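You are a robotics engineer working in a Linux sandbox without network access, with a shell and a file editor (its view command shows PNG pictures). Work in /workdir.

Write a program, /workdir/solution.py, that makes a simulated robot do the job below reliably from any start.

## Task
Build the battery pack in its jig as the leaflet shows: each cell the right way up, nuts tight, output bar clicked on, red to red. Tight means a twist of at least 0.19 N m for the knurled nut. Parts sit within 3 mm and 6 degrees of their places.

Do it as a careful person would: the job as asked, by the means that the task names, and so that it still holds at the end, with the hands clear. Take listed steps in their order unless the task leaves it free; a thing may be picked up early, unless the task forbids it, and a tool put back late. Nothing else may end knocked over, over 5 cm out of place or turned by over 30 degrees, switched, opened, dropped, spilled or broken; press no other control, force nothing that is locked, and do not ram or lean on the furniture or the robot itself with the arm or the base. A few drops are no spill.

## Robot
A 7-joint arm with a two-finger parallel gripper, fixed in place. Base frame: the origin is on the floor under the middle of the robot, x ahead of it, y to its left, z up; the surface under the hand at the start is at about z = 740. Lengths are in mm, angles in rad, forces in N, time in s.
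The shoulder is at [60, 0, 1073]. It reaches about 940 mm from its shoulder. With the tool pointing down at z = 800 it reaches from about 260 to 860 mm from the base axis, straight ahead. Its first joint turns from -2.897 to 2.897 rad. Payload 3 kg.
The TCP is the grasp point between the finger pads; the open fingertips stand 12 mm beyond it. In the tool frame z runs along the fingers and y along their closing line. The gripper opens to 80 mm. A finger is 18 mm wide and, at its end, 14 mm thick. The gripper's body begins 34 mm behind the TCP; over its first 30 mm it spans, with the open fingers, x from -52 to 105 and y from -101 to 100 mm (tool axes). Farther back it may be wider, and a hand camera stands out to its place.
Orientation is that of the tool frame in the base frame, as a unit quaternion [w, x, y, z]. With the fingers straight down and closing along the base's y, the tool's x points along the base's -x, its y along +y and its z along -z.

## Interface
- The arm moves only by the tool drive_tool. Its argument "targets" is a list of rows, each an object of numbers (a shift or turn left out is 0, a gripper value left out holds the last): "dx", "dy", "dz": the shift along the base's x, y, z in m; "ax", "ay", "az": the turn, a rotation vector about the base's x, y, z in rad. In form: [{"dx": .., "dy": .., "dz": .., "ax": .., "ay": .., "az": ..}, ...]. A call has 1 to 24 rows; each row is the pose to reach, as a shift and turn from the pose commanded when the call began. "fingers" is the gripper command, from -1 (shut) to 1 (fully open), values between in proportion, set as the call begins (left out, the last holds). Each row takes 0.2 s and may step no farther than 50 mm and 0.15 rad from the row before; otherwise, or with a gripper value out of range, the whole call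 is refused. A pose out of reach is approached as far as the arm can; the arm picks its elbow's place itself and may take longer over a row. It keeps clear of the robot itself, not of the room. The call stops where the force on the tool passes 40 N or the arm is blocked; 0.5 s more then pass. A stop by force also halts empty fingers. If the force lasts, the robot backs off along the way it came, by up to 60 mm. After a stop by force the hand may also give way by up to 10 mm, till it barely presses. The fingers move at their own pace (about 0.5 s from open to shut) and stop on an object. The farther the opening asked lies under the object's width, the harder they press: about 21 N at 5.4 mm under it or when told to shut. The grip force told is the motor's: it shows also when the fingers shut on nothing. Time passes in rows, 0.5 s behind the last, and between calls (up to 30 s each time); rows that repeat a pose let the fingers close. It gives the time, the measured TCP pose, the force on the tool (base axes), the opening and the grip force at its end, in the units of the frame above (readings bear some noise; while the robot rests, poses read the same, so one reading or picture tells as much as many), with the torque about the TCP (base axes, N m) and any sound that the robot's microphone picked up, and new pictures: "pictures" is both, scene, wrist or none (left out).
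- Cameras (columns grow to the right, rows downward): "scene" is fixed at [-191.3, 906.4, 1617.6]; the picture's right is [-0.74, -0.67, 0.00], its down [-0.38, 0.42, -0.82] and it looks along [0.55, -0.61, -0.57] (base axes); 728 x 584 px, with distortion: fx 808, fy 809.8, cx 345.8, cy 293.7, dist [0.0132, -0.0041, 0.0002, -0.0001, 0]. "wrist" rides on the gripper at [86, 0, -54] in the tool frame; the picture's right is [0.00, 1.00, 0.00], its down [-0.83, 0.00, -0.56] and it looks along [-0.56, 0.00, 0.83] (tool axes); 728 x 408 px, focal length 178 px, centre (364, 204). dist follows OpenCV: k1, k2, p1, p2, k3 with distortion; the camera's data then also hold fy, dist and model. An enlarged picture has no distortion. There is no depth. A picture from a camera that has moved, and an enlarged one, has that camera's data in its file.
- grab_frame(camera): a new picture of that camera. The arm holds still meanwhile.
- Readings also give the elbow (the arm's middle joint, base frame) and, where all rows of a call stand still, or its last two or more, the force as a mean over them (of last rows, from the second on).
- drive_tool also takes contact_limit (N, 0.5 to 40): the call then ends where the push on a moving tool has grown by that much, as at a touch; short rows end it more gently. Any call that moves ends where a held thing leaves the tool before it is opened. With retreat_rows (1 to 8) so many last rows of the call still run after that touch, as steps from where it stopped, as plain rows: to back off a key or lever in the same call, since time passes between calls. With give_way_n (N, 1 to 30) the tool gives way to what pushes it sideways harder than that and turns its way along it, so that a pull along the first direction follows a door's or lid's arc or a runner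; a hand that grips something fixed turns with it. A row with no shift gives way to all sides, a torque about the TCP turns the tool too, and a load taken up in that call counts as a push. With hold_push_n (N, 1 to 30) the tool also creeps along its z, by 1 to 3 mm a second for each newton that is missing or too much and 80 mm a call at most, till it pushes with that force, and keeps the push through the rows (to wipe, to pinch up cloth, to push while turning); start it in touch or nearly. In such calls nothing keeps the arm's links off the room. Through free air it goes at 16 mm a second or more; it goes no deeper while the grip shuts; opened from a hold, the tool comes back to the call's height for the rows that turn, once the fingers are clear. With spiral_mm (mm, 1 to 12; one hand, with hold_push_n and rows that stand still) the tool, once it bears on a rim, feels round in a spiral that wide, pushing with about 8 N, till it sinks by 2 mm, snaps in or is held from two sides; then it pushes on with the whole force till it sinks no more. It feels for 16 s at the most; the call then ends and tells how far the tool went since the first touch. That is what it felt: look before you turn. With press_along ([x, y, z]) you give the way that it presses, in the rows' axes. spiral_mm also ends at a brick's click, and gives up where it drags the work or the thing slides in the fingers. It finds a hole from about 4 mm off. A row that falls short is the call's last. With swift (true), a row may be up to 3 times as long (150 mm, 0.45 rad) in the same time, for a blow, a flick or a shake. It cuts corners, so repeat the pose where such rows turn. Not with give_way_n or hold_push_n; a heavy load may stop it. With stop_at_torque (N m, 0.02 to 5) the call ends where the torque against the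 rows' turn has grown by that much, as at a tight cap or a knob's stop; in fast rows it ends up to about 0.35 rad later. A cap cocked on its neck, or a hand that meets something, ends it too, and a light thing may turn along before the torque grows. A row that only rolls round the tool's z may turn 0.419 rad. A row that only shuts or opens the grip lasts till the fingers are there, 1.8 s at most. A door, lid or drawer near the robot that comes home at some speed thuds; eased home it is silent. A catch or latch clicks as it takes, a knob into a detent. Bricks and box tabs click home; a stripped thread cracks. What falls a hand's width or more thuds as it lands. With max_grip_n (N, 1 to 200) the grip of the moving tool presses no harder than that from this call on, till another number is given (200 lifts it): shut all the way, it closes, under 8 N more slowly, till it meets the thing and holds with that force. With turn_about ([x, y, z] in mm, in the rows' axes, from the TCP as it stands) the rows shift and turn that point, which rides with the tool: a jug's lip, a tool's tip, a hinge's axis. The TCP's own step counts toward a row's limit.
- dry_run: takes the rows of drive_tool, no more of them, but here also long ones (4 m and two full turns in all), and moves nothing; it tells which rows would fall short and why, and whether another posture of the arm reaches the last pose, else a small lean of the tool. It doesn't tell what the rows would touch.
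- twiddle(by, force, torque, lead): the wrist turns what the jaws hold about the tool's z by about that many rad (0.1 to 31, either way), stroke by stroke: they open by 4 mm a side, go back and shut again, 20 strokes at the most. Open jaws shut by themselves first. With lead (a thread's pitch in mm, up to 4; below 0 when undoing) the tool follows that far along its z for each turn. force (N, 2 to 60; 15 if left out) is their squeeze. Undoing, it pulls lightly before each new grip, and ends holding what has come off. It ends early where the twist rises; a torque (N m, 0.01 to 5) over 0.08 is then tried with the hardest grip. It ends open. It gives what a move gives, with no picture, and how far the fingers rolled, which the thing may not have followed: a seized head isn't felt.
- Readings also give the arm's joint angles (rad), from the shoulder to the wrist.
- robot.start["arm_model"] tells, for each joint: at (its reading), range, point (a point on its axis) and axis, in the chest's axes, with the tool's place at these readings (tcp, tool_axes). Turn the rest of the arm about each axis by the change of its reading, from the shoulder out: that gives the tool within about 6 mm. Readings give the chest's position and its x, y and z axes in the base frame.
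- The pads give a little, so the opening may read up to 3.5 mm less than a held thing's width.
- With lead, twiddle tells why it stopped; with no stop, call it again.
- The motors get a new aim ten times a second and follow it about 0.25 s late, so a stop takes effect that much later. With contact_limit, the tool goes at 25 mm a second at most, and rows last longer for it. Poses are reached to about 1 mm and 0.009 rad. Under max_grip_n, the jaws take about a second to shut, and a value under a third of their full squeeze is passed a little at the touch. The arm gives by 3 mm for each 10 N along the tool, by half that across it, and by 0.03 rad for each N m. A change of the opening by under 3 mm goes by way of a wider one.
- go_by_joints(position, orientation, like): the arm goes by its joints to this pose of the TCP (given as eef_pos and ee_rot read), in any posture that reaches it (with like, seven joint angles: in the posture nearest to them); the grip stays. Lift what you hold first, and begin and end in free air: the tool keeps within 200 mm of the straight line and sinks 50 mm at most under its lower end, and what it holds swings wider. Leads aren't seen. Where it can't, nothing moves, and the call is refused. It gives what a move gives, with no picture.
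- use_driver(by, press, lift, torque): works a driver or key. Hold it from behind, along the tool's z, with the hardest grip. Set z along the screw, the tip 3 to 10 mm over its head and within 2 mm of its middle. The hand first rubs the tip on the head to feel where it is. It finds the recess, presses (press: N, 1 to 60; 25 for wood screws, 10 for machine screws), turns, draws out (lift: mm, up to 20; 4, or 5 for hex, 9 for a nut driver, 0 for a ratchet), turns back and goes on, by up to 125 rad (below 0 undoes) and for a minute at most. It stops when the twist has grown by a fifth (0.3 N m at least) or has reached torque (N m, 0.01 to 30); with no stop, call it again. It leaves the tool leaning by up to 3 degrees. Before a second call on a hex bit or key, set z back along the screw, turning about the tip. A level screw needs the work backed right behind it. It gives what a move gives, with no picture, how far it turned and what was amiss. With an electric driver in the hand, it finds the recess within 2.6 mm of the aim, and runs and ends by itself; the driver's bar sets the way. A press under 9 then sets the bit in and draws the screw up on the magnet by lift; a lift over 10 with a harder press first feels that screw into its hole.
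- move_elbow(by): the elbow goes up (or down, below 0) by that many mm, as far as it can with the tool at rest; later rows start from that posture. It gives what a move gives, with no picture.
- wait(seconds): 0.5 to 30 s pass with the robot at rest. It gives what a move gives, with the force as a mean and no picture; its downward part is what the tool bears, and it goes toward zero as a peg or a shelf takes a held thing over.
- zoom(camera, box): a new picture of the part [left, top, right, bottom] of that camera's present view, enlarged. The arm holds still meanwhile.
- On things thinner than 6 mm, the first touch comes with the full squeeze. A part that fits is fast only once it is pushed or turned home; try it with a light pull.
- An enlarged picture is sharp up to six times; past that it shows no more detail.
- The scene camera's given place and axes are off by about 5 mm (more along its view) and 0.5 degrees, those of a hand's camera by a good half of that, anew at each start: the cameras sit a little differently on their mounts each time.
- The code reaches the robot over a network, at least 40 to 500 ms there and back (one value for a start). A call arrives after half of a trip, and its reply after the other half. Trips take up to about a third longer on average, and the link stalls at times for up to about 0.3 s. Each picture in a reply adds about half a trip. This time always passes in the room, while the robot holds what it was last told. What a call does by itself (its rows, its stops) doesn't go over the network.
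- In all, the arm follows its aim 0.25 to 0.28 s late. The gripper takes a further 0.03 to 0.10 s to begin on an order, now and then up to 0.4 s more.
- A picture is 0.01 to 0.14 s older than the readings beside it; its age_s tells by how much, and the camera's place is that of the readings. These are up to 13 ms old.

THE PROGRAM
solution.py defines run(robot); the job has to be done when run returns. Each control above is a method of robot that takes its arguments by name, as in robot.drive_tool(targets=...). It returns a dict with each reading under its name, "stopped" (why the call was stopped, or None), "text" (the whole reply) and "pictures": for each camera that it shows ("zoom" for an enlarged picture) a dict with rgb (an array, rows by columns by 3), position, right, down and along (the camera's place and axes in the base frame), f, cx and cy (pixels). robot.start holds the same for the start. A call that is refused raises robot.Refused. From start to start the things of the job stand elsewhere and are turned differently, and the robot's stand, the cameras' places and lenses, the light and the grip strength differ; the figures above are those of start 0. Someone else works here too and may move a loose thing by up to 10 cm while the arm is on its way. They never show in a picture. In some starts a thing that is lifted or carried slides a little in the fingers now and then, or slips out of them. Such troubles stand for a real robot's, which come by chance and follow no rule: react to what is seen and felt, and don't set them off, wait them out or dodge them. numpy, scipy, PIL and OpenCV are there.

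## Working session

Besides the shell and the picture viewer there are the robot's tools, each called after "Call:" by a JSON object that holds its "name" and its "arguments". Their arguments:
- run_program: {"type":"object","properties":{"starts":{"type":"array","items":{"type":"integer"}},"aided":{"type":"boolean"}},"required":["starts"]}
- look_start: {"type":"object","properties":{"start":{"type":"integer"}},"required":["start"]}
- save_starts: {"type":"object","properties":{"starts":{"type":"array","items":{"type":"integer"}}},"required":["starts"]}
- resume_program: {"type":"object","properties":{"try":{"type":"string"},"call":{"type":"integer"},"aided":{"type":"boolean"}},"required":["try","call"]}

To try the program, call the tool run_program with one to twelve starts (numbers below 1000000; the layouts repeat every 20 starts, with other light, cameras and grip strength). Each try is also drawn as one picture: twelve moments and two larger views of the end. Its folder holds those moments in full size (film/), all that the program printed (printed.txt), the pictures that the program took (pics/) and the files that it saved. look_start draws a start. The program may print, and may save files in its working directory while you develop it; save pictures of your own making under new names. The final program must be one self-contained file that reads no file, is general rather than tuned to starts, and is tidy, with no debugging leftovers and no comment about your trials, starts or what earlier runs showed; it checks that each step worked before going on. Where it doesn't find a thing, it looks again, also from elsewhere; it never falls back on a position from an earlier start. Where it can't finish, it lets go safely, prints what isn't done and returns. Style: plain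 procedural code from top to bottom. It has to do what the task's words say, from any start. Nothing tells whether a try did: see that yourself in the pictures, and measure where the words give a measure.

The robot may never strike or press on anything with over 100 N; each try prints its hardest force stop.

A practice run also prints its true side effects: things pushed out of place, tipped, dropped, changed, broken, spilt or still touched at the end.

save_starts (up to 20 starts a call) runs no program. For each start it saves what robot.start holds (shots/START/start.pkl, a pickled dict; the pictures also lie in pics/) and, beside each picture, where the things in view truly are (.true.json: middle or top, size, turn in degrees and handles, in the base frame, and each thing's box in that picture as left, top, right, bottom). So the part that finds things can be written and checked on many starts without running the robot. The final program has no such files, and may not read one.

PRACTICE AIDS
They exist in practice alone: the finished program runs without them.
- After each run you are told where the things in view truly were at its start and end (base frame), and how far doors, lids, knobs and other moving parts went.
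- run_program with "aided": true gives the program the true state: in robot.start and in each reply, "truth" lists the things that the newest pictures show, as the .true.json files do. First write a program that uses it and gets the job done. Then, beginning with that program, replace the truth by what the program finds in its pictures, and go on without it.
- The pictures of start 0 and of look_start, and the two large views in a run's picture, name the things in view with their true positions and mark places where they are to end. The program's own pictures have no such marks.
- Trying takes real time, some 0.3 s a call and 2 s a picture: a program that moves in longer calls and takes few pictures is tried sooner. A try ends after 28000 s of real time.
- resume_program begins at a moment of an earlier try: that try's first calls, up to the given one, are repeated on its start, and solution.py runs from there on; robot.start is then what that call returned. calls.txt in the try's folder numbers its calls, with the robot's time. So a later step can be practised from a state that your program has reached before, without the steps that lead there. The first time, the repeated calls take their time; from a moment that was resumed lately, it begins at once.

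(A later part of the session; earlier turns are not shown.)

View /workdir/dev/m1.png

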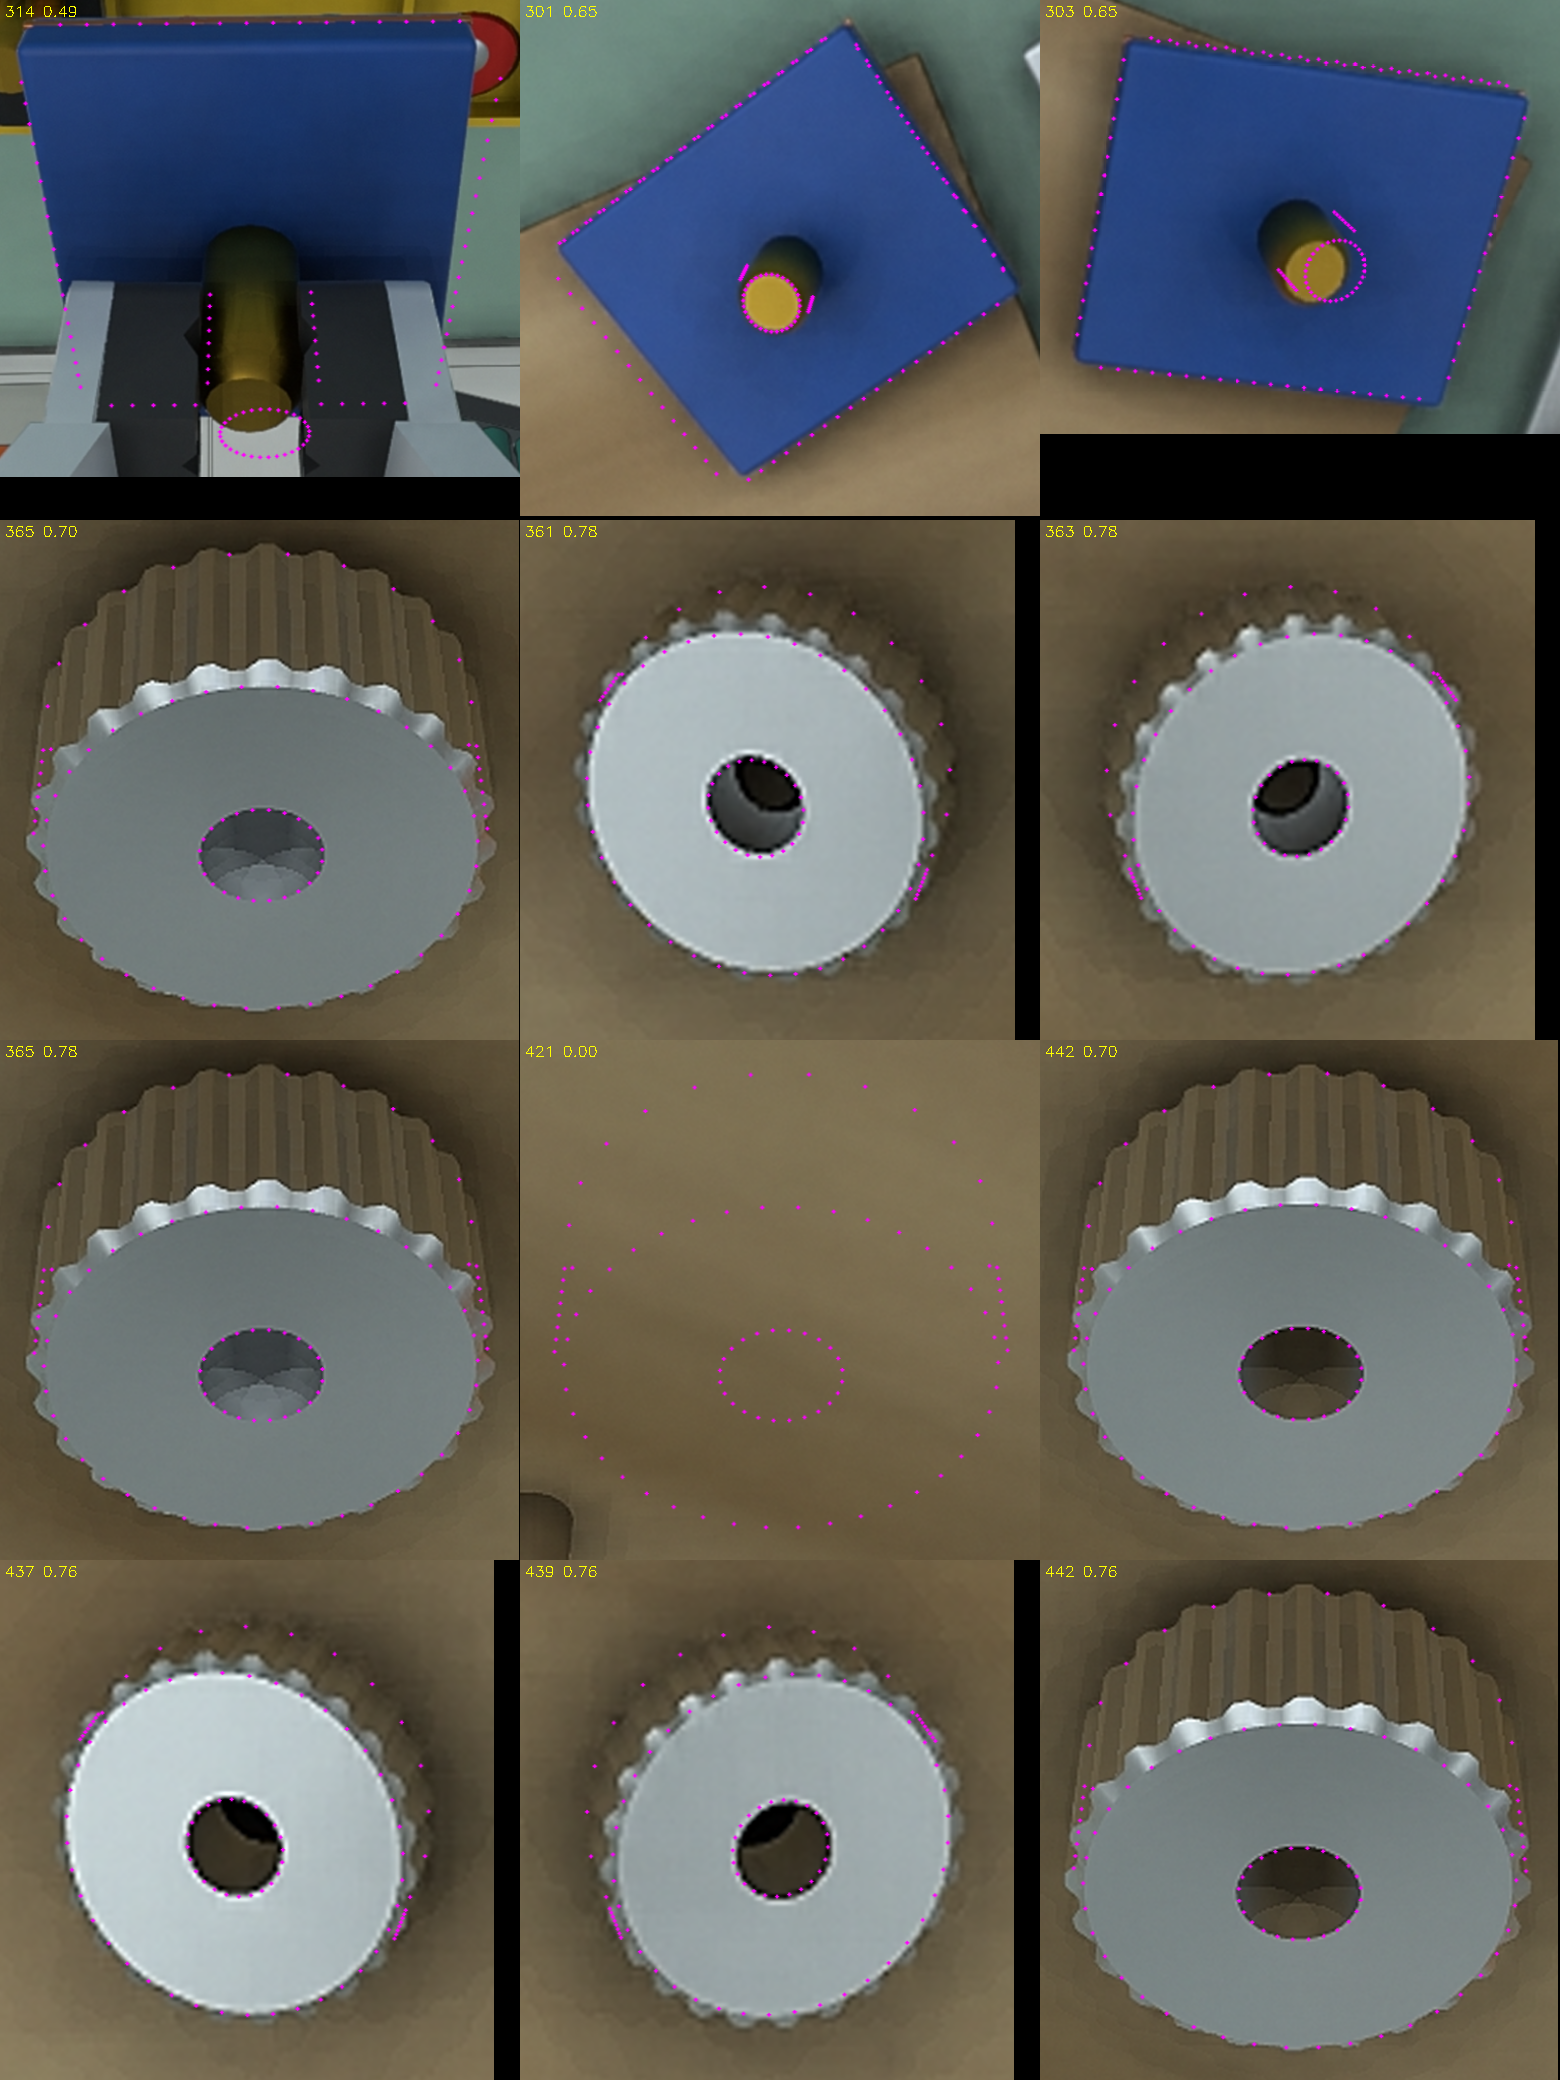

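```bash
cd /workdir; wc -l dev/src/*.py; cat dev/make.sh; cat dev/src/a_head.py dev/src/b_models.py
```

```text
   83 dev/src/a_head.py
  210 dev/src/b_models.py
  227 dev/src/c_vision.py
  127 dev/src/d_motion.py
  163 dev/src/e_look.py
  106 dev/src/f_plan.py
  201 dev/src/g_act.py
   63 dev/src/h_run.py
 1180 total
#!/bin/bash
cd /workdir
for f in dev/src/*.py; do cat $f; echo; done | cat -s | python3 -c "
import sys,re
s=sys.stdin.read().rstrip()+'\n'
s=re.sub(r'\n\n(def |class |# -----)',r'\n\n\n\1',s)
s=re.sub(r'(# -----[^\n]*)\n\n\n',r'\1\n\n',s)
s=re.sub(r'(\n    [^\n]*)\n\n([A-Z_]+ = |# [A-Z])',r'\1\n\n\n\2',s)
sys.stdout.write(s)" > solution.py
[ "$1" = final ] || cat dev/debug.py $1 >> solution.py
python3 -m py_compile solution.py && wc -l solution.py
"""Builds the battery pack in its jig: cells, upper holder, bus bars, lid, nuts, output bar.

Lengths are in mm. A pose is a 4 x 4 matrix in the base frame. Every part has its origin in the
middle of its foot, with z up; the jig has its x axis pointing to the red post.
"""
import re
from operator import itemgetter
from types import SimpleNamespace

import cv2
import numpy as np
from scipy.spatial import ConvexHull, cKDTree
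from scipy.spatial.transform import Rotation

UP = np.array([0.0, 0.0, 1.0])
SHOULDER = np.array([60.0, 0.0, 1073.0])
first = itemgetter(0)


# ---------------------------------------------------------------- geometry

def frame(at=(0, 0, 0), turn=(0, 0, 0)):
    pose = np.eye(4)
    pose[:3, :3] = Rotation.from_rotvec(turn).as_matrix()
    pose[:3, 3] = at
    return pose


def spin(degrees, axis=UP):
    return frame(turn=np.radians(degrees) * np.asarray(axis, float))


def inverse(pose):
    return np.linalg.inv(pose)


def mapped(pose, points):
    return np.asarray(points, float) @ pose[:3, :3].T + pose[:3, 3]


def raised(pose, by):
    return frame((0, 0, by)) @ pose


def unit(vector):
    return vector / np.maximum(np.linalg.norm(vector, axis=-1, keepdims=True), 1e-9)


def turn_between(start, end):
    return Rotation.from_matrix(end[:3, :3] @ start[:3, :3].T).as_rotvec()


def swing(start, end):
    """The smallest turn that takes one unit vector to another."""
    axis = np.cross(start, end)
    return frame(turn=unit(axis) * np.arctan2(np.linalg.norm(axis), np.dot(start, end)))


def angle(first, second):
    return np.degrees(np.arccos(np.clip(np.dot(first, second), -1, 1)))


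def apart(first, second):
    """The distance of two poses seen from above."""
    return np.linalg.norm(first[:2, 3] - second[:2, 3])


def bearing(point):
    return np.degrees(np.arctan2(point[1] - SHOULDER[1], point[0] - SHOULDER[0]))


def radius(point):
    return np.linalg.norm(point[:2] - SHOULDER[:2])


def polar(distance, degrees, z):
    return mapped(spin(degrees), [distance, 0, z]) + [*SHOULDER[:2], 0]


def hand_pose(at, yaw, lean=0.0):
    """Fingers down, the camera trailing the heading yaw; lean points the fingers along it."""
    return frame(at) @ spin(yaw) @ spin(180 - lean, (0, 1, 0))


# ---------------------------------------------------------------- shapes of the things

def rectangle(half_x, half_y, x=0.0, y=0.0):
    return [(x - half_x, y - half_y), (x + half_x, y - half_y),
            (x + half_x, y + half_y), (x - half_x, y + half_y)]


def circle(r, x=0.0, y=0.0):
    around = np.radians(np.arange(0, 360, 22.5))
    return np.c_[x + r * np.cos(around), y + r * np.sin(around)]


def hull(corners, colour=None):
    corners = np.asarray(corners, float)
    planes = np.unique(ConvexHull(corners).equations.round(6), axis=0)
    return {"planes": planes, "corners": corners, "colour": colour, "opaque": np.ptp(corners[:, 2]) > 1}


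def block(outline, bottom, top, colour=None):
    return hull([(*corner, z) for corner in outline for z in (bottom, top)], colour)


def mark(outline, z, colour=None):
    return block(outline, z - 0.1, z + 0.1, colour)


def line(start, end, count, rounding=0.0):
    """Edge samples: rows of a point, the edge's direction and the radius it is rounded with."""
    start, end = np.array(start, float), np.array(end, float)
    shares = np.linspace(0, 1, count + 2)[1:-1, None]
    return np.c_[start + (end - start) * shares, np.tile([*unit(end - start), rounding], (count, 1))]


def rod(r, bottom, top, x=0.0, count=8):
    return line((x, 0, bottom), (x, 0, top), count, r)


def loop(outline, z, pitch, rounding=0.0):
    sides = zip(outline, [*outline[1:], outline[0]])
    return np.vstack([line((*a, z), (*b, z), max(2, int(np.hypot(*np.subtract(b, a)) / pitch)), rounding)
                      for a, b in sides])


def ring(r, z, x=0.0, y=0.0, count=24, rounding=0.0):
    around = (np.arange(count) + 0.5) * 2 * np.pi / count
    cos, sin = np.cos(around), np.sin(around)
    return np.c_[x + r * cos, y + r * sin, np.full(count, z), -sin, cos, 0 * sin, np.full(count, rounding)]


def crossing(solid, origins, directions, shrink=0.0):
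    """Where each ray enters and leaves a convex solid; it misses if it leaves first."""
    normals, offsets = solid["planes"][:, :3], solid["planes"][:, 3]
    rate = np.broadcast_to(directions @ normals.T, (len(origins), len(normals)))
    reach = -(origins @ normals.T + offsets + shrink) / np.where(abs(rate) < 1e-9, 1e-9, rate)
    entering = rate <= -1e-9
    return np.where(entering, reach, -np.inf).max(1), np.where(entering, np.inf, reach).min(1)


def hidden(points, eye, solids, shrink=0.5):
    covered = np.zeros(len(points), bool)
    for solid in solids:
        enter, leave = crossing(solid, points, eye - points, shrink)
        covered |= np.maximum(enter, 0) < np.minimum(leave, 1)
    return covered


def surface(solids, pitch):
    """Points spread over the solids' faces, for judging clearances."""
    clouds = []
    for solid in solids:
        corners = solid["corners"]
        for a, b, c in corners[ConvexHull(corners).simplices]:
            steps = int(max(np.linalg.norm([b - a, c - a, c - b], axis=1)) / pitch * 1.5) + 1
            u, v = np.mgrid[:steps + 1, :steps + 1].reshape(2, -1, 1) / steps
            clouds.append((a + u * (b - a) + v * (c - a))[(u + v)[:, 0] < 1.001])
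    cloud = np.vstack([solid["corners"] for solid in solids] + clouds)
    return cloud[np.unique(np.round(cloud / pitch * 1.5), axis=0, return_index=True)[1]]


def shape(solids, edges, repeat=180, pitch=4):
    """The model of a thing that looks the same every `repeat` degrees, or all round for 0."""
    corners = np.vstack([solid["corners"] for solid in solids])
    middle = (corners.min(0) + corners.max(0)) / 2
    return {"solids": solids, "edges": np.vstack(edges), "groups": edges, "repeat": repeat,
            "corners": corners, "middle": middle, "cloud": surface(solids, pitch), "looks": {},
            "span": np.linalg.norm(corners - middle, axis=1).max(), "height": corners[:, 2].max()}


HOLES = [(x, y) for x in (40.5, 13.5, -13.5, -40.5) for y in (21, -21)]
STUDS = (-82, 82)
PINS = (-40.5, 0, 40.5)
EARS = [(96, -11), (96, 11), (90, 17), (-90, 17), (-96, 11), (-96, -11), (-90, -17), (90, -17)]
HALF_PLATE = [(57, -36), (57, -17), (90, -17), (96, -11), (96, 11), (90, 17), (57, 17), (57, 36)]
PLATE = HALF_PLATE + [(-x, -y) for x, y in HALF_PLATE]


def jig_shape():
    solids = [block(rectangle(111, 51), 0, 5, "white"), block(rectangle(57, 36), 5, 27, "slate")]
    solids += [mark(circle(12, x, y), 27) for x, y in HOLES]
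    for x, colour in zip(STUDS, ("black", "red")):
        solids += [block(rectangle(19.5, 17, np.sign(x) * 76.5), 5, 15, colour),
                   block(circle(7, x), 15, 66, colour), block(circle(3, x), 66, 105.4)]
    edges = [loop(rectangle(57, 36), 27, 6)] + [ring(12, 27, x, y) for x, y in HOLES]
    edges += [rod(3, 72, 100, x) for x in STUDS] + [rod(6.9, 30, 62, x) for x in STUDS]
    return shape(solids, edges, repeat=360)


def cell_shape(plus_up):
    if plus_up:
        solids = [block(circle(10.5), 0, 65, "teal"), block(circle(10.5), 65, 69.5, "red"),
                  block(circle(4.8), 69.5, 70, "metal")]
        edges = [ring(10.0, 69.5, count=36), ring(4.8, 69.5)]
    else:
        solids = [block(circle(10.5), 0, 70, "teal"), mark(circle(8.8), 70, "metal")]
        edges = [ring(10.0, 70, count=36), ring(8.8, 70, count=36)]
    return shape(solids, edges + [rod(10.45, 16, 65, count=16)], repeat=0, pitch=3)


def holder_shape():
    solids = [block(rectangle(57, 36), 0, 13, "yellow"), block(EARS, 0, 13, "yellow")]
    solids += [block(rectangle(55, 1.25, 0, y), 13, 18, "yellow") for y in (-34.15, 34.15)]
    solids += [block(rectangle(1, 34, x), 13, 18, "yellow") for x in (-54, -27, 27, 54)]
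    solids += [mark(circle(11, x, y), 13, "not yellow") for x, y in HOLES]
    edges = [loop(PLATE, 0, 7), loop(PLATE, 13, 7), loop(rectangle(53.1, 32.9), 18, 7)]
    edges += [line((x, -32, 18), (x, 32, 18), 9) for x in (-28, -26, 26, 28)]
    edges += [ring(11, 13, x, y, 14) for x, y in HOLES] + [ring(3.3, 13, x, 0, 12) for x in STUDS]
    return shape(solids, edges, pitch=3)


def bar_shape(colour):
    half = 25 if colour == "blue" else 12
    solids = [block(rectangle(half, 32), 0, 6, colour), block(circle(5.9), 6, 27, "brass")]
    edges = [loop(rectangle(half - 1.2, 30.8), 4.8, 3, 1.2), loop(rectangle(half - 0.9, 31.1), 0.7, 3, 0.7),
             ring(4.5, 27, count=32), rod(5.9, 9, 23)]
    for y in (-20, 20) * (colour != "blue"):
        strokes = [rectangle(5.8, 1.5, 0, y)] + [rectangle(1.5, 5.8, 0, y)] * (colour == "red")
        solids += [mark(stroke, 6) for stroke in strokes]
        signs = np.vstack([loop(stroke, 6, 1.5) for stroke in strokes])
        edges += [signs[np.abs(signs[:, :2] - (0, y)).max(1) > 2]]
    return shape(solids, edges, pitch=3)


def lid_shape():
    solids = [block(rectangle(57, 36), 0, 5, "white"), block(EARS, 0, 5, "white")]
    solids += [mark(circle(7, x), 5, "not white") for x in PINS]
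    edges = [loop(PLATE, z, 5) for z in (0, 5)]
    edges += [ring(7, 5, x) for x in PINS] + [ring(3.3, 5, x, 0, 12) for x in STUDS]
    return shape(solids, edges, pitch=3)


def nut_shape():
    solids = [block(circle(12.4), 4, 15, "metal"), block(circle(7), 0, 4), mark(circle(3.35), 15)]
    edges = [ring(11.8, 15, count=40), ring(3.35, 15, count=24), ring(12.4, 4, count=24), rod(12.5, 5, 14)]
    return shape(solids, edges, repeat=0, pitch=3)


def output_shape():
    solids = [block(rectangle(54, 13), 0, 21, "orange"), block(rectangle(8.5, 4.75), 21, 29, "yellow"),
              block(circle(8, 40.5), 21, 22.3, "red"), block(circle(8, -40.5), 21, 22.3, "black")]
    edges = [line((-48, y, z), (48, y, z), 20) for y in (-13, 13) for z in (0, 21)]
    edges += [line((x, -7, z), (x, 7, z), 6) for x in (-54, 54) for z in (0, 21)]
    edges += [ring(8, 22.3, x) for x in (-40.5, 40.5)] + [loop(rectangle(8.5, 4.75), 28.5, 2)]
    return shape(solids, edges, repeat=360, pitch=3)


def rack_shape():
    holes = [(x, y) for x in (-70.5, -23.5, 23.5, 70.5) for y in (-28, 28)]
    solids = [block(rectangle(92.5, 50), 0, 19, "beige")] + [mark(circle(13, x, y), 19) for x, y in holes]
    edges = [line((-82, y, 19), (82, y, 19), 24) for y in (-50, 50)]
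    edges += [line((x, -40, 19), (x, 40, 19), 12) for x in (-92.5, 92.5)]
    return shape(solids, edges, pitch=5)


def board_shape():
    return shape([block(rectangle(125, 110), 0, 6, "wood")], [loop(rectangle(125, 110), 6, 8)], pitch=6)


def leaflet_shape():
    sheet = hull([(x, y, z) for x, z in ((0, 0), (150, 265), (193, 0)) for y in (-210, 210)], "white")
    edges = [line((0, -210, 1), (0, 210, 1), 40)] + [line((0, y, 1), (100, y, 177), 20) for y in (-210, 210)]
    return shape([sheet], edges, repeat=360, pitch=12)


SHAPES = {"leaflet": leaflet_shape(), "jig": jig_shape(), "rack": rack_shape(), "board": board_shape(),
          "lid": lid_shape(), "upper holder": holder_shape(), "output bar": output_shape(),
          "blue bus bar": bar_shape("blue"), "red bus bar": bar_shape("red"),
          "black bus bar": bar_shape("black"), "plus cell": cell_shape(True),
          "minus cell": cell_shape(False), "nut": nut_shape()}


# What lies on the table: kind, count, and the ways it may rest (degrees tipped, height over the table).
INVENTORY = [("leaflet", 1, [(0, 0)]), ("jig", 1, [(0, 0)]), ("rack", 1, [(0, 0)]), ("board", 1, [(0, 0)]),
             ("lid", 1, [(0, 11)]), ("upper holder", 1, [(0, 2)]), ("output bar", 1, [(0, 4)]),
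             ("blue bus bar", 1, [(0, 3)]), ("red bus bar", 1, [(0, 3)]), ("black bus bar", 1, [(0, 3)]),
             ("plus cell", 4, [(0, 3)]), ("minus cell", 4, [(0, 4)]), ("nut", 2, [(0, 4), (40, 0)])]


def hand_boxes(opening):
    """The hand as boxes in its own frame, each a middle and half sizes; the fingers come first."""
    fingers = [((0, side * (opening + thick) / 2, z), (9, thick / 2, half))
               for thick, z, half in ((14, 3, 9), (20, -10, 4), (26, -24, 10)) for side in (1, -1)]
    body = [((0, 0, -72), (32, 101, 38)), ((-42, 0, -67), (10, 45, 33)),
            ((68, 0, -62), (37, 25, 28)), ((0, 0, -185), (55, 55, 75))]
    return np.array(fingers + body, float)


def hand_corners(opening):
    signs = np.mgrid[-1:2:2, -1:2:2, -1:2:2].reshape(3, -1).T
    return np.vstack([middle + signs * half for middle, half in hand_boxes(opening)])
```

```bash
cd /workdir; cat dev/src/c_vision.py dev/src/d_motion.py
```

```text
# ---------------------------------------------------------------- finding things in pictures

# Colour once the picture is balanced on the table, tolerance in tint, tolerance in brightness.
PALETTE = {"table": ((110, 128, 118), 0.06, 0.7), "white": ((175, 175, 177), 0.08, 0.45),
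           "metal": ((150, 151, 155), 0.075, 0.6), "beige": ((128, 125, 115), 0.055, 0.45),
           "wood": ((136, 115, 89), 0.12, 0.5), "slate": ((72, 74, 82), 0.13, 0.45),
           "black": ((32, 32, 33), 0.2, 0.6), "red": ((146, 44, 42), 0.35, 0.7),
           "orange": ((163, 84, 32), 0.25, 0.7), "yellow": ((150, 122, 33), 0.28, 0.9),
           "brass": ((130, 100, 32), 0.35, 1.0), "blue": ((41, 68, 129), 0.3, 0.8),
           "teal": ((32, 90, 82), 0.4, 0.9)}


def tint(rgb):
    logs = np.log(np.asarray(rgb, np.float32) + 8)
    return np.stack([logs[..., 0] - logs[..., 1], logs[..., 2] - logs[..., 1], logs.max(-1)], -1)


def camera_pose(picture):
    pose = frame(picture["position"])
    axes = np.c_[picture["right"], picture["down"], picture["along"]]
    pose[:3, :3] = Rotation.from_matrix(axes).as_matrix()
    return pose


def make_view(picture, pose, gain):
    rgb = picture["rgb"].astype(np.float32)
    return {"pose": pose, "f": picture["f"], "centre": np.array([picture["cx"], picture["cy"]]) - 0.5,
            "size": np.array(rgb.shape[1::-1]), "maps": {}, "blockers": [],
            "tint": tint(cv2.GaussianBlur(rgb, (0, 0), 0.6) * gain),
            "smooth": cv2.GaussianBlur(np.sqrt(rgb * gain * 255), (0, 0), 0.9)}


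def pixels(view, points):
    local = mapped(inverse(view["pose"]), points)
    return local[..., :2] / np.maximum(local[..., 2:], 1) * view["f"] + view["centre"]


def framed(view, spots, border=0):
    return ((spots >= border) & (spots <= view["size"] - 1 - border)).all(-1)


def colour_at(view, colour, points):
    """How much each point looks like the colour (0 to 1), and whether it is in the picture."""
    name = colour.split()[-1]
    if name not in view["maps"]:
        rgb, tint_room, light_room = PALETTE[name]
        off = (((view["tint"] - tint(rgb)) / np.float32([tint_room, tint_room, light_room])) ** 2).sum(-1)
        view["maps"][name] = 1 / (1 + off ** 3)
    spots = pixels(view, points)
    inside = framed(view, spots)
    column, row = np.moveaxis((spots * inside[..., None] + 0.5).astype(int), -1, 0)
    value = view["maps"][name][row, column]
    return (value if colour == name else 1 - value) * inside, inside


def looks(kind, facing):
    """Sample points by colour for the thing seen from a direction, with a halo of other colour."""
    model, key = SHAPES[kind], tuple(np.round(facing * 5))
    if key not in model["looks"]:
        span, axes = model["span"], swing(UP, unit(facing + 1e-6))
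        pitch = min(span, 0.3 * np.sqrt(span) + 12 + span / 3) / 12
        grid = np.mgrid[-span - 9:span + 9:pitch, -span - 9:span + 9:pitch].reshape(2, -1).T
        origins = mapped(axes, np.c_[grid, np.full(len(grid), span)]) + model["middle"]
        spans = np.array([crossing(solid, origins, -axes[:3, 2]) for solid in model["solids"]])
        depths = np.where(spans[:, 0] < spans[:, 1], spans[:, 0], np.inf)
        depth, hit = depths.min(0), np.isfinite(depths.min(0))
        colours = np.array([solid["colour"] or "" for solid in model["solids"]], object)[depths.argmin(0)]
        gap, nearest = cKDTree(grid[hit]).query(grid)
        halo = (gap > 2.5) & (gap < 3.5 + 1.5 * pitch)
        rim = [name for name in colours[hit][nearest[halo]] if name]
        colours[halo] = "not " + max(set(rim), key=rim.count)
        depth[halo] = depth[hit][nearest[halo]] + 2
        groups = []
        for name in sorted(set(colours[hit | halo]) - {""}):
            chosen = np.flatnonzero((hit | halo) & (colours == name))
            weight = np.sqrt(len(chosen))
            chosen = np.random.default_rng(0).permutation(chosen)[:int(4 * weight)]
            groups.append((name, origins[chosen] - depth[chosen, None] * axes[:3, 2], weight))
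        model["looks"][key] = groups
    return model["looks"][key]


def likeness(views, kind, poses, facing=UP):
    """How well the colours agree with each pose (0 to 1): the mean of the two best views."""
    groups = looks(kind, facing)
    clouds = [points @ poses[:, :3, :3].transpose(0, 2, 1) + poses[:, None, :3, 3] for _, points, _ in groups]
    scores = []
    for view in views:
        total, seen, weights = 0, 0, sum(weight for _, _, weight in groups)
        for (colour, _, weight), cloud in zip(groups, clouds):
            value, inside = colour_at(view, colour, cloud)
            total = total + weight * np.log(0.03 + value.sum(1) / np.maximum(inside.sum(1), 1))
            seen = seen + weight * inside.mean(1)
        needed = 0.3 if kind == "leaflet" else 0.8
        scores.append(np.exp(total / weights) * np.minimum(1, seen / weights / needed) ** 2)
    return np.sort(scores, axis=0)[-2:].mean(0)


def nudged(pose, pivot, steps):
    """The pose after each row of steps: a shift and a turn about the pivot."""
    moves = np.tile(np.eye(4), (len(steps), 1, 1))
    moves[:, :3, :3] = Rotation.from_rotvec(steps[:, 3:]).as_matrix()
    moves[:, :3, 3] = pivot + steps[:, :3] - moves[:, :3, :3] @ pivot
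    return moves @ pose


def climb(views, kind, pose, spread, facing=UP, axes=np.eye(3), rounds=5):
    """Improves a pose by colour; spread tells how far to search along and about the axes."""
    pivot = mapped(pose, np.vstack([points for _, points, _ in looks(kind, facing)]).mean(0))
    random, mean, spread = np.random.default_rng(0), np.zeros(6), np.array(spread, float)
    both = np.kron(np.eye(2), axes.T)
    for _ in range(rounds):
        steps = mean + random.normal(size=(120, 6)) * spread
        scores = likeness(views, kind, nudged(pose, pivot, steps @ both), facing)
        best = steps[np.argsort(scores)[-10:]]
        mean, spread = best.mean(0), 0.65 * best.std(0) + 0.3 * spread
    pose = nudged(pose, pivot, mean[None] @ both)
    return likeness(views, kind, pose, facing)[0], pose[0]


def hunt(views, kind, rest, centre, extent, most):
    """Searches a square for the thing resting as `rest` at any heading; gives (score, pose) pairs."""
    model, facing = SHAPES[kind], rest[2, :3]
    groups = looks(kind, facing)
    colour, points, _ = max((group for group in groups if not group[0].startswith("not")), key=lambda g: g[2])
    points = mapped(rest, points)
    size = np.linalg.norm(points[:, :2] - points[:, :2].mean(0), axis=1).max()
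    pitch = np.clip(size / 9, 3.5, 22)
    rest = frame((*-points[:, :2].mean(0), 0)) @ rest
    grid = np.mgrid[-extent:extent:pitch, -extent:extent:pitch].reshape(2, -1).T + centre[:2]
    core = ring(min(size / 2, 11) if size < 100 else 40, points[:, 2].mean(), count=8)[:, :3]
    probes = np.c_[grid, np.zeros(len(grid))][:, None] + core
    hints = np.sort([colour_at(view, colour, probes)[0].mean(1) for view in views], axis=0)[-2:].mean(0)
    order = np.argsort(-hints)[:1200]
    grid = grid[order[hints[order] > 0.2]]
    if not len(grid):
        return []
    repeat = model["repeat"] if facing[2] > 0.99 else 360
    headings = np.arange(0, repeat or 1, 15)
    if kind == "leaflet":
        headings = np.arange(-50, 51, 10)
    poses = np.repeat([[spin(heading) @ rest for heading in headings]], len(grid), axis=0)
    poses[..., :2, 3] += grid[:, None]
    poses = poses.reshape(-1, 4, 4)
    scores = np.concatenate([likeness(views, kind, part, facing)
                             for part in np.array_split(poses, len(poses) // 2000 + 1)])
    spots, found = np.repeat(grid, len(headings), axis=0), []
    while len(found) < most and scores.max() > 0.3:
        best = scores.argmax()
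        spread = [pitch / 2, pitch / 2, 0 if kind in ("jig", "rack", "board", "leaflet") else 4, 0, 0, 0.1]
        found.append(climb(views, kind, poses[best], spread, facing))
        scores[np.linalg.norm(spots - spots[best], axis=1) < max(15, 0.6 * size)] = 0
    return found


def edges_seen(kind, eye):
    """The edge samples that show from a place in the thing's frame; rounded ones only as outlines."""
    model = SHAPES[kind]
    rounded = model["edges"][model["edges"][:, 6] > 0]
    samples = np.vstack([model["edges"], rounded * (1, 1, 1, -1, -1, -1, 1)])
    rays, rounding = unit(samples[:, :3] - eye), samples[:, 6:]
    samples[:, :3] += rounding * unit(np.cross(rays, samples[:, 3:6]))
    return samples[~hidden(samples[:, :3] + 2.5 * rays * (rounding > 0), eye, model["solids"])]


def edge_equations(view, kind, pose, reach, pivot):
    """For each visible edge sample: how it moves with the pose, and how far off the picture's edge is."""
    eye = view["pose"][:3, 3]
    samples = edges_seen(kind, mapped(inverse(pose), eye))
    points = mapped(pose, samples[:, :3])
    spots = pixels(view, points)
    visible = framed(view, spots, 4)
    for place, solids in view["blockers"]:
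        back = inverse(place)
        visible &= ~hidden(mapped(back, points), mapped(back, eye), solids, -0.7)
    if visible.sum() < 6:
        return np.zeros((0, 6)), np.zeros(0), np.zeros(0, bool), 1.0
    points, spots = points[visible], spots[visible]
    along = unit(pixels(view, points + 0.1 * samples[visible, 3:6] @ pose[:3, :3].T) - spots)
    across = along[:, ::-1] * (-1, 1)
    scale = view["f"] / ((points - eye) @ view["pose"][:3, 2])
    room = max(2.0, reach * np.median(scale))
    steps = np.arange(-room - 1.5, room + 1.6, 0.5)
    lanes = spots[:, None] + across[:, None] * steps[:, None]
    profile = sum(cv2.remap(view["smooth"], (lanes + along[:, None] * shift).astype(np.float32), None,
                            cv2.INTER_LINEAR, borderMode=cv2.BORDER_REPLICATE) for shift in (-1.5, 0, 1.5))
    slope = np.linalg.norm(profile[:, 2:] - profile[:, :-2], axis=2) / 3
    before, here, after, steps = slope[:, :-2], slope[:, 1:-1], slope[:, 2:], steps[2:-2]
    merit = np.minimum(here, 14) * ((here >= after) & (here > before)) * np.exp(-1.4 * (steps / room) ** 2)
    pick = np.arange(len(spots)), merit.argmax(1)
    bend = np.minimum(before[pick] - 2 * here[pick] + after[pick], -1e-6)
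    offsets = steps[pick[1]] + np.clip(0.25 * (before[pick] - after[pick]) / bend, -0.5, 0.5)
    depthward = ((spots - view["centre"]) * across).sum(1) / view["f"]
    pull = np.c_[across, -depthward] @ view["pose"][:3, :3].T * scale[:, None]
    found = (merit[pick] > 0) & (here[pick] > 2.5)
    return np.c_[pull, np.cross(points - pivot, pull)], offsets, found, np.median(scale)


def robust_step(rows, offsets, tolerance, stiffness, drift):
    """Least squares that discounts outliers, with a spring holding the answer near a prior."""
    step = np.zeros(len(drift))
    for loosen in (3, 2, 1.3, 1, 1):
        weights = 1 / (1 + ((rows @ step - offsets) / (tolerance * loosen)) ** 2) / tolerance ** 2
        weighted = rows.T * weights / 8
        step = np.linalg.solve(weighted @ rows + stiffness, weighted @ offsets - stiffness @ drift)
    return step


def fit(views, kind, pose, leeway, axes=np.eye(3), reaches=(4, 3, 2, 1.4, 1, 0.7, 0.5)):
    """Fits the thing's edges to the pictures; gives the share of edges that agree, and the pose.

    leeway tells how far the answer is expected to lie from the given pose, along and about the axes.
    """
    both = np.kron(np.eye(2), axes)
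    stiffness, drift = both @ np.diag(np.array(leeway, float) ** -2) @ both.T, np.zeros(6)
    anchor = SHAPES[kind]["edges"][:, :3].mean(0)
    for reach in reaches:
        pivot = mapped(pose, anchor)
        parts = [edge_equations(view, kind, pose, reach, pivot) for view in views]
        rows, offsets, found = (np.concatenate([part[k] for part in parts]) for k in range(3))
        tolerance = np.concatenate([np.full(len(part[1]), max(0.5, reach * part[3] / 6)) for part in parts])
        step = robust_step(rows[found], offsets[found], tolerance[found], stiffness, drift)
        pose, drift = nudged(pose, pivot, step[None])[0], drift + step
    agree = found & (abs(rows @ step - offsets) < 2.2 * tolerance)
    return agree.sum() / max(len(agree), 30), pose


# ---------------------------------------------------------------- moving the arm

class Setback(Exception):
    """A step did not work out as planned."""


def note(rig, reply):
    w, x, y, z = reply["ee_rot"]
    rig.tool = frame(reply["eef_pos"], Rotation.from_quat([x, y, z, w]).as_rotvec())
    rig.gap = reply["finger_gap"]
    return reply


def attitude(pose):
    """Place, lean and heading of the hand, the heading unwound as the last joint has it."""
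    lean, ahead = swing(-UP, pose[:3, 2]), bearing(pose[:3, 3])
    side = lean[:3, :3].T @ pose[:3, 0]
    heading = np.degrees(np.arctan2(-side[1], -side[0]))
    return np.r_[pose[:3, 3], turn_between(np.eye(4), lean), (heading - ahead + 135) % 360 - 135 + ahead]


def twist(pose):
    """The hand's heading from the arm's own, in degrees."""
    return attitude(pose)[6] - bearing(pose[:3, 3])


def reachable(pose):
    along = pose[:3, 2]
    inward = SHOULDER - (pose[:3, 3] - 207 * along)
    stretch = np.linalg.norm(inward - 88 * unit(inward - along * (inward @ along)))
    return 330 < stretch < 712 and -106 < twist(pose) < 196


def route(start, end, pace=45):
    """Poses that ease from start to end, at most pace apart."""
    origin, change = attitude(start), attitude(end) - attitude(start)
    turn = np.linalg.norm(change[3:6]) + np.radians(abs(change[6]))
    count = int(np.ceil(1.5 * max(np.linalg.norm(change[:3]) / pace, turn / 0.14, 0.1)))
    shares = np.arange(1, count + 1) / count
    stages = origin + change * (shares ** 2 * (3 - 2 * shares))[:, None]
    return [frame(stage[:3], stage[3:6]) @ hand_pose((0, 0, 0), stage[6]) for stage in stages]


def rows_from(start, poses):
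    steps = [np.r_[(pose[:3, 3] - start[:3, 3]) / 1000, turn_between(start, pose)] for pose in poses]
    return [dict(zip(("dx", "dy", "dz", "ax", "ay", "az"), step.tolist())) for step in steps]


def drive(rig, poses, **options):
    """Runs through the poses until something stops the arm; gives the last reply."""
    start = rig.tool
    for done in range(0, len(poses), 24):
        part = poses[done:done + 24]
        reply, start = note(rig, rig.robot.drive_tool(targets=rows_from(start, part), **options)), part[-1]
        if reply["stopped"]:
            break
    return reply


def check_hold(rig):
    if rig.held and abs(rig.gap - rig.held["width"]) > 3.5:
        kind, rig.held = rig.held["kind"], None
        raise Setback(f"the {kind} is not in the fingers")


def move(rig, *waypoints, pace=45):
    poses = [rig.tool]
    for waypoint in waypoints:
        poses += route(poses[-1], waypoint, pace)
    reply = drive(rig, poses[1:] + poses[-1:])
    check_hold(rig)
    if reply["stopped"] or np.linalg.norm(rig.tool[:3, 3] - poses[-1][:3, 3]) > 12:
        raise Setback(f"the arm did not get there: {reply['stopped'] or 'out of reach'}")


def settle(rig, pose, tolerance):
    """Takes out what is left of the error after a move."""
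    probes = load(rig) if rig.held else ring(25, 0, count=4)[:, :3]
    for _ in range(6):
        errors = mapped(rig.tool, probes) - mapped(pose, probes)
        if np.linalg.norm(errors * (1, 1, 0.35), axis=1).max() < tolerance:
            return
        move(rig, pose)


def feel(rig, pose, limit, pace=2.0):
    """Creeps to the pose, but no farther than to a touch of `limit` newtons."""
    count = int(np.linalg.norm(pose[:3, 3] - rig.tool[:3, 3]) / pace) + 1
    step = np.r_[pose[:3, 3] - rig.tool[:3, 3], turn_between(rig.tool, pose)]
    poses = nudged(rig.tool, rig.tool[:3, 3], np.outer(np.r_[1:count + 1, count] / count, step))
    reply = drive(rig, list(poses), contact_limit=limit)
    check_hold(rig)
    return reply


def set_fingers(rig, opening):
    drive(rig, [rig.tool] * 4, fingers=float(np.clip(opening / 40 - 1, -1, 1)))


def load(rig):
    """The corners of the held thing in the hand's frame."""
    if not rig.held:
        return np.zeros((0, 3))
    return mapped(rig.held["grip"], SHAPES[rig.held["kind"]]["corners"])


def aloft(rig, pose):
    """The pose, raised until the hand and a thing held in it pass over all the work."""
    lowest = mapped(pose, np.vstack([hand_corners(80), load(rig)]))[:, 2].min()
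    return raised(pose, max(0, rig.table + 125 - lowest, rig.table + 160 - pose[2, 3]))


def travel(rig, pose):
    """Goes up, across and down to the pose."""
    move(rig, aloft(rig, rig.tool), aloft(rig, pose), pose)


def unwind(rig, pose):
    """Goes to a pose in free air with the elbow upright."""
    x, y, z, w = Rotation.from_matrix(pose[:3, :3]).as_quat().tolist()
    posture = [float(np.radians(bearing(pose[:3, 3]))), 0.3, 0, 1.55, 0, 0.9, 0]
    move(rig, raised(rig.tool, max(0, pose[2, 3] - 60 - rig.tool[2, 3])))
    try:
        note(rig, rig.robot.go_by_joints(position=pose[:3, 3].tolist(), orientation=[w, x, y, z], like=posture))
    except rig.robot.Refused:
        move(rig, pose)
```

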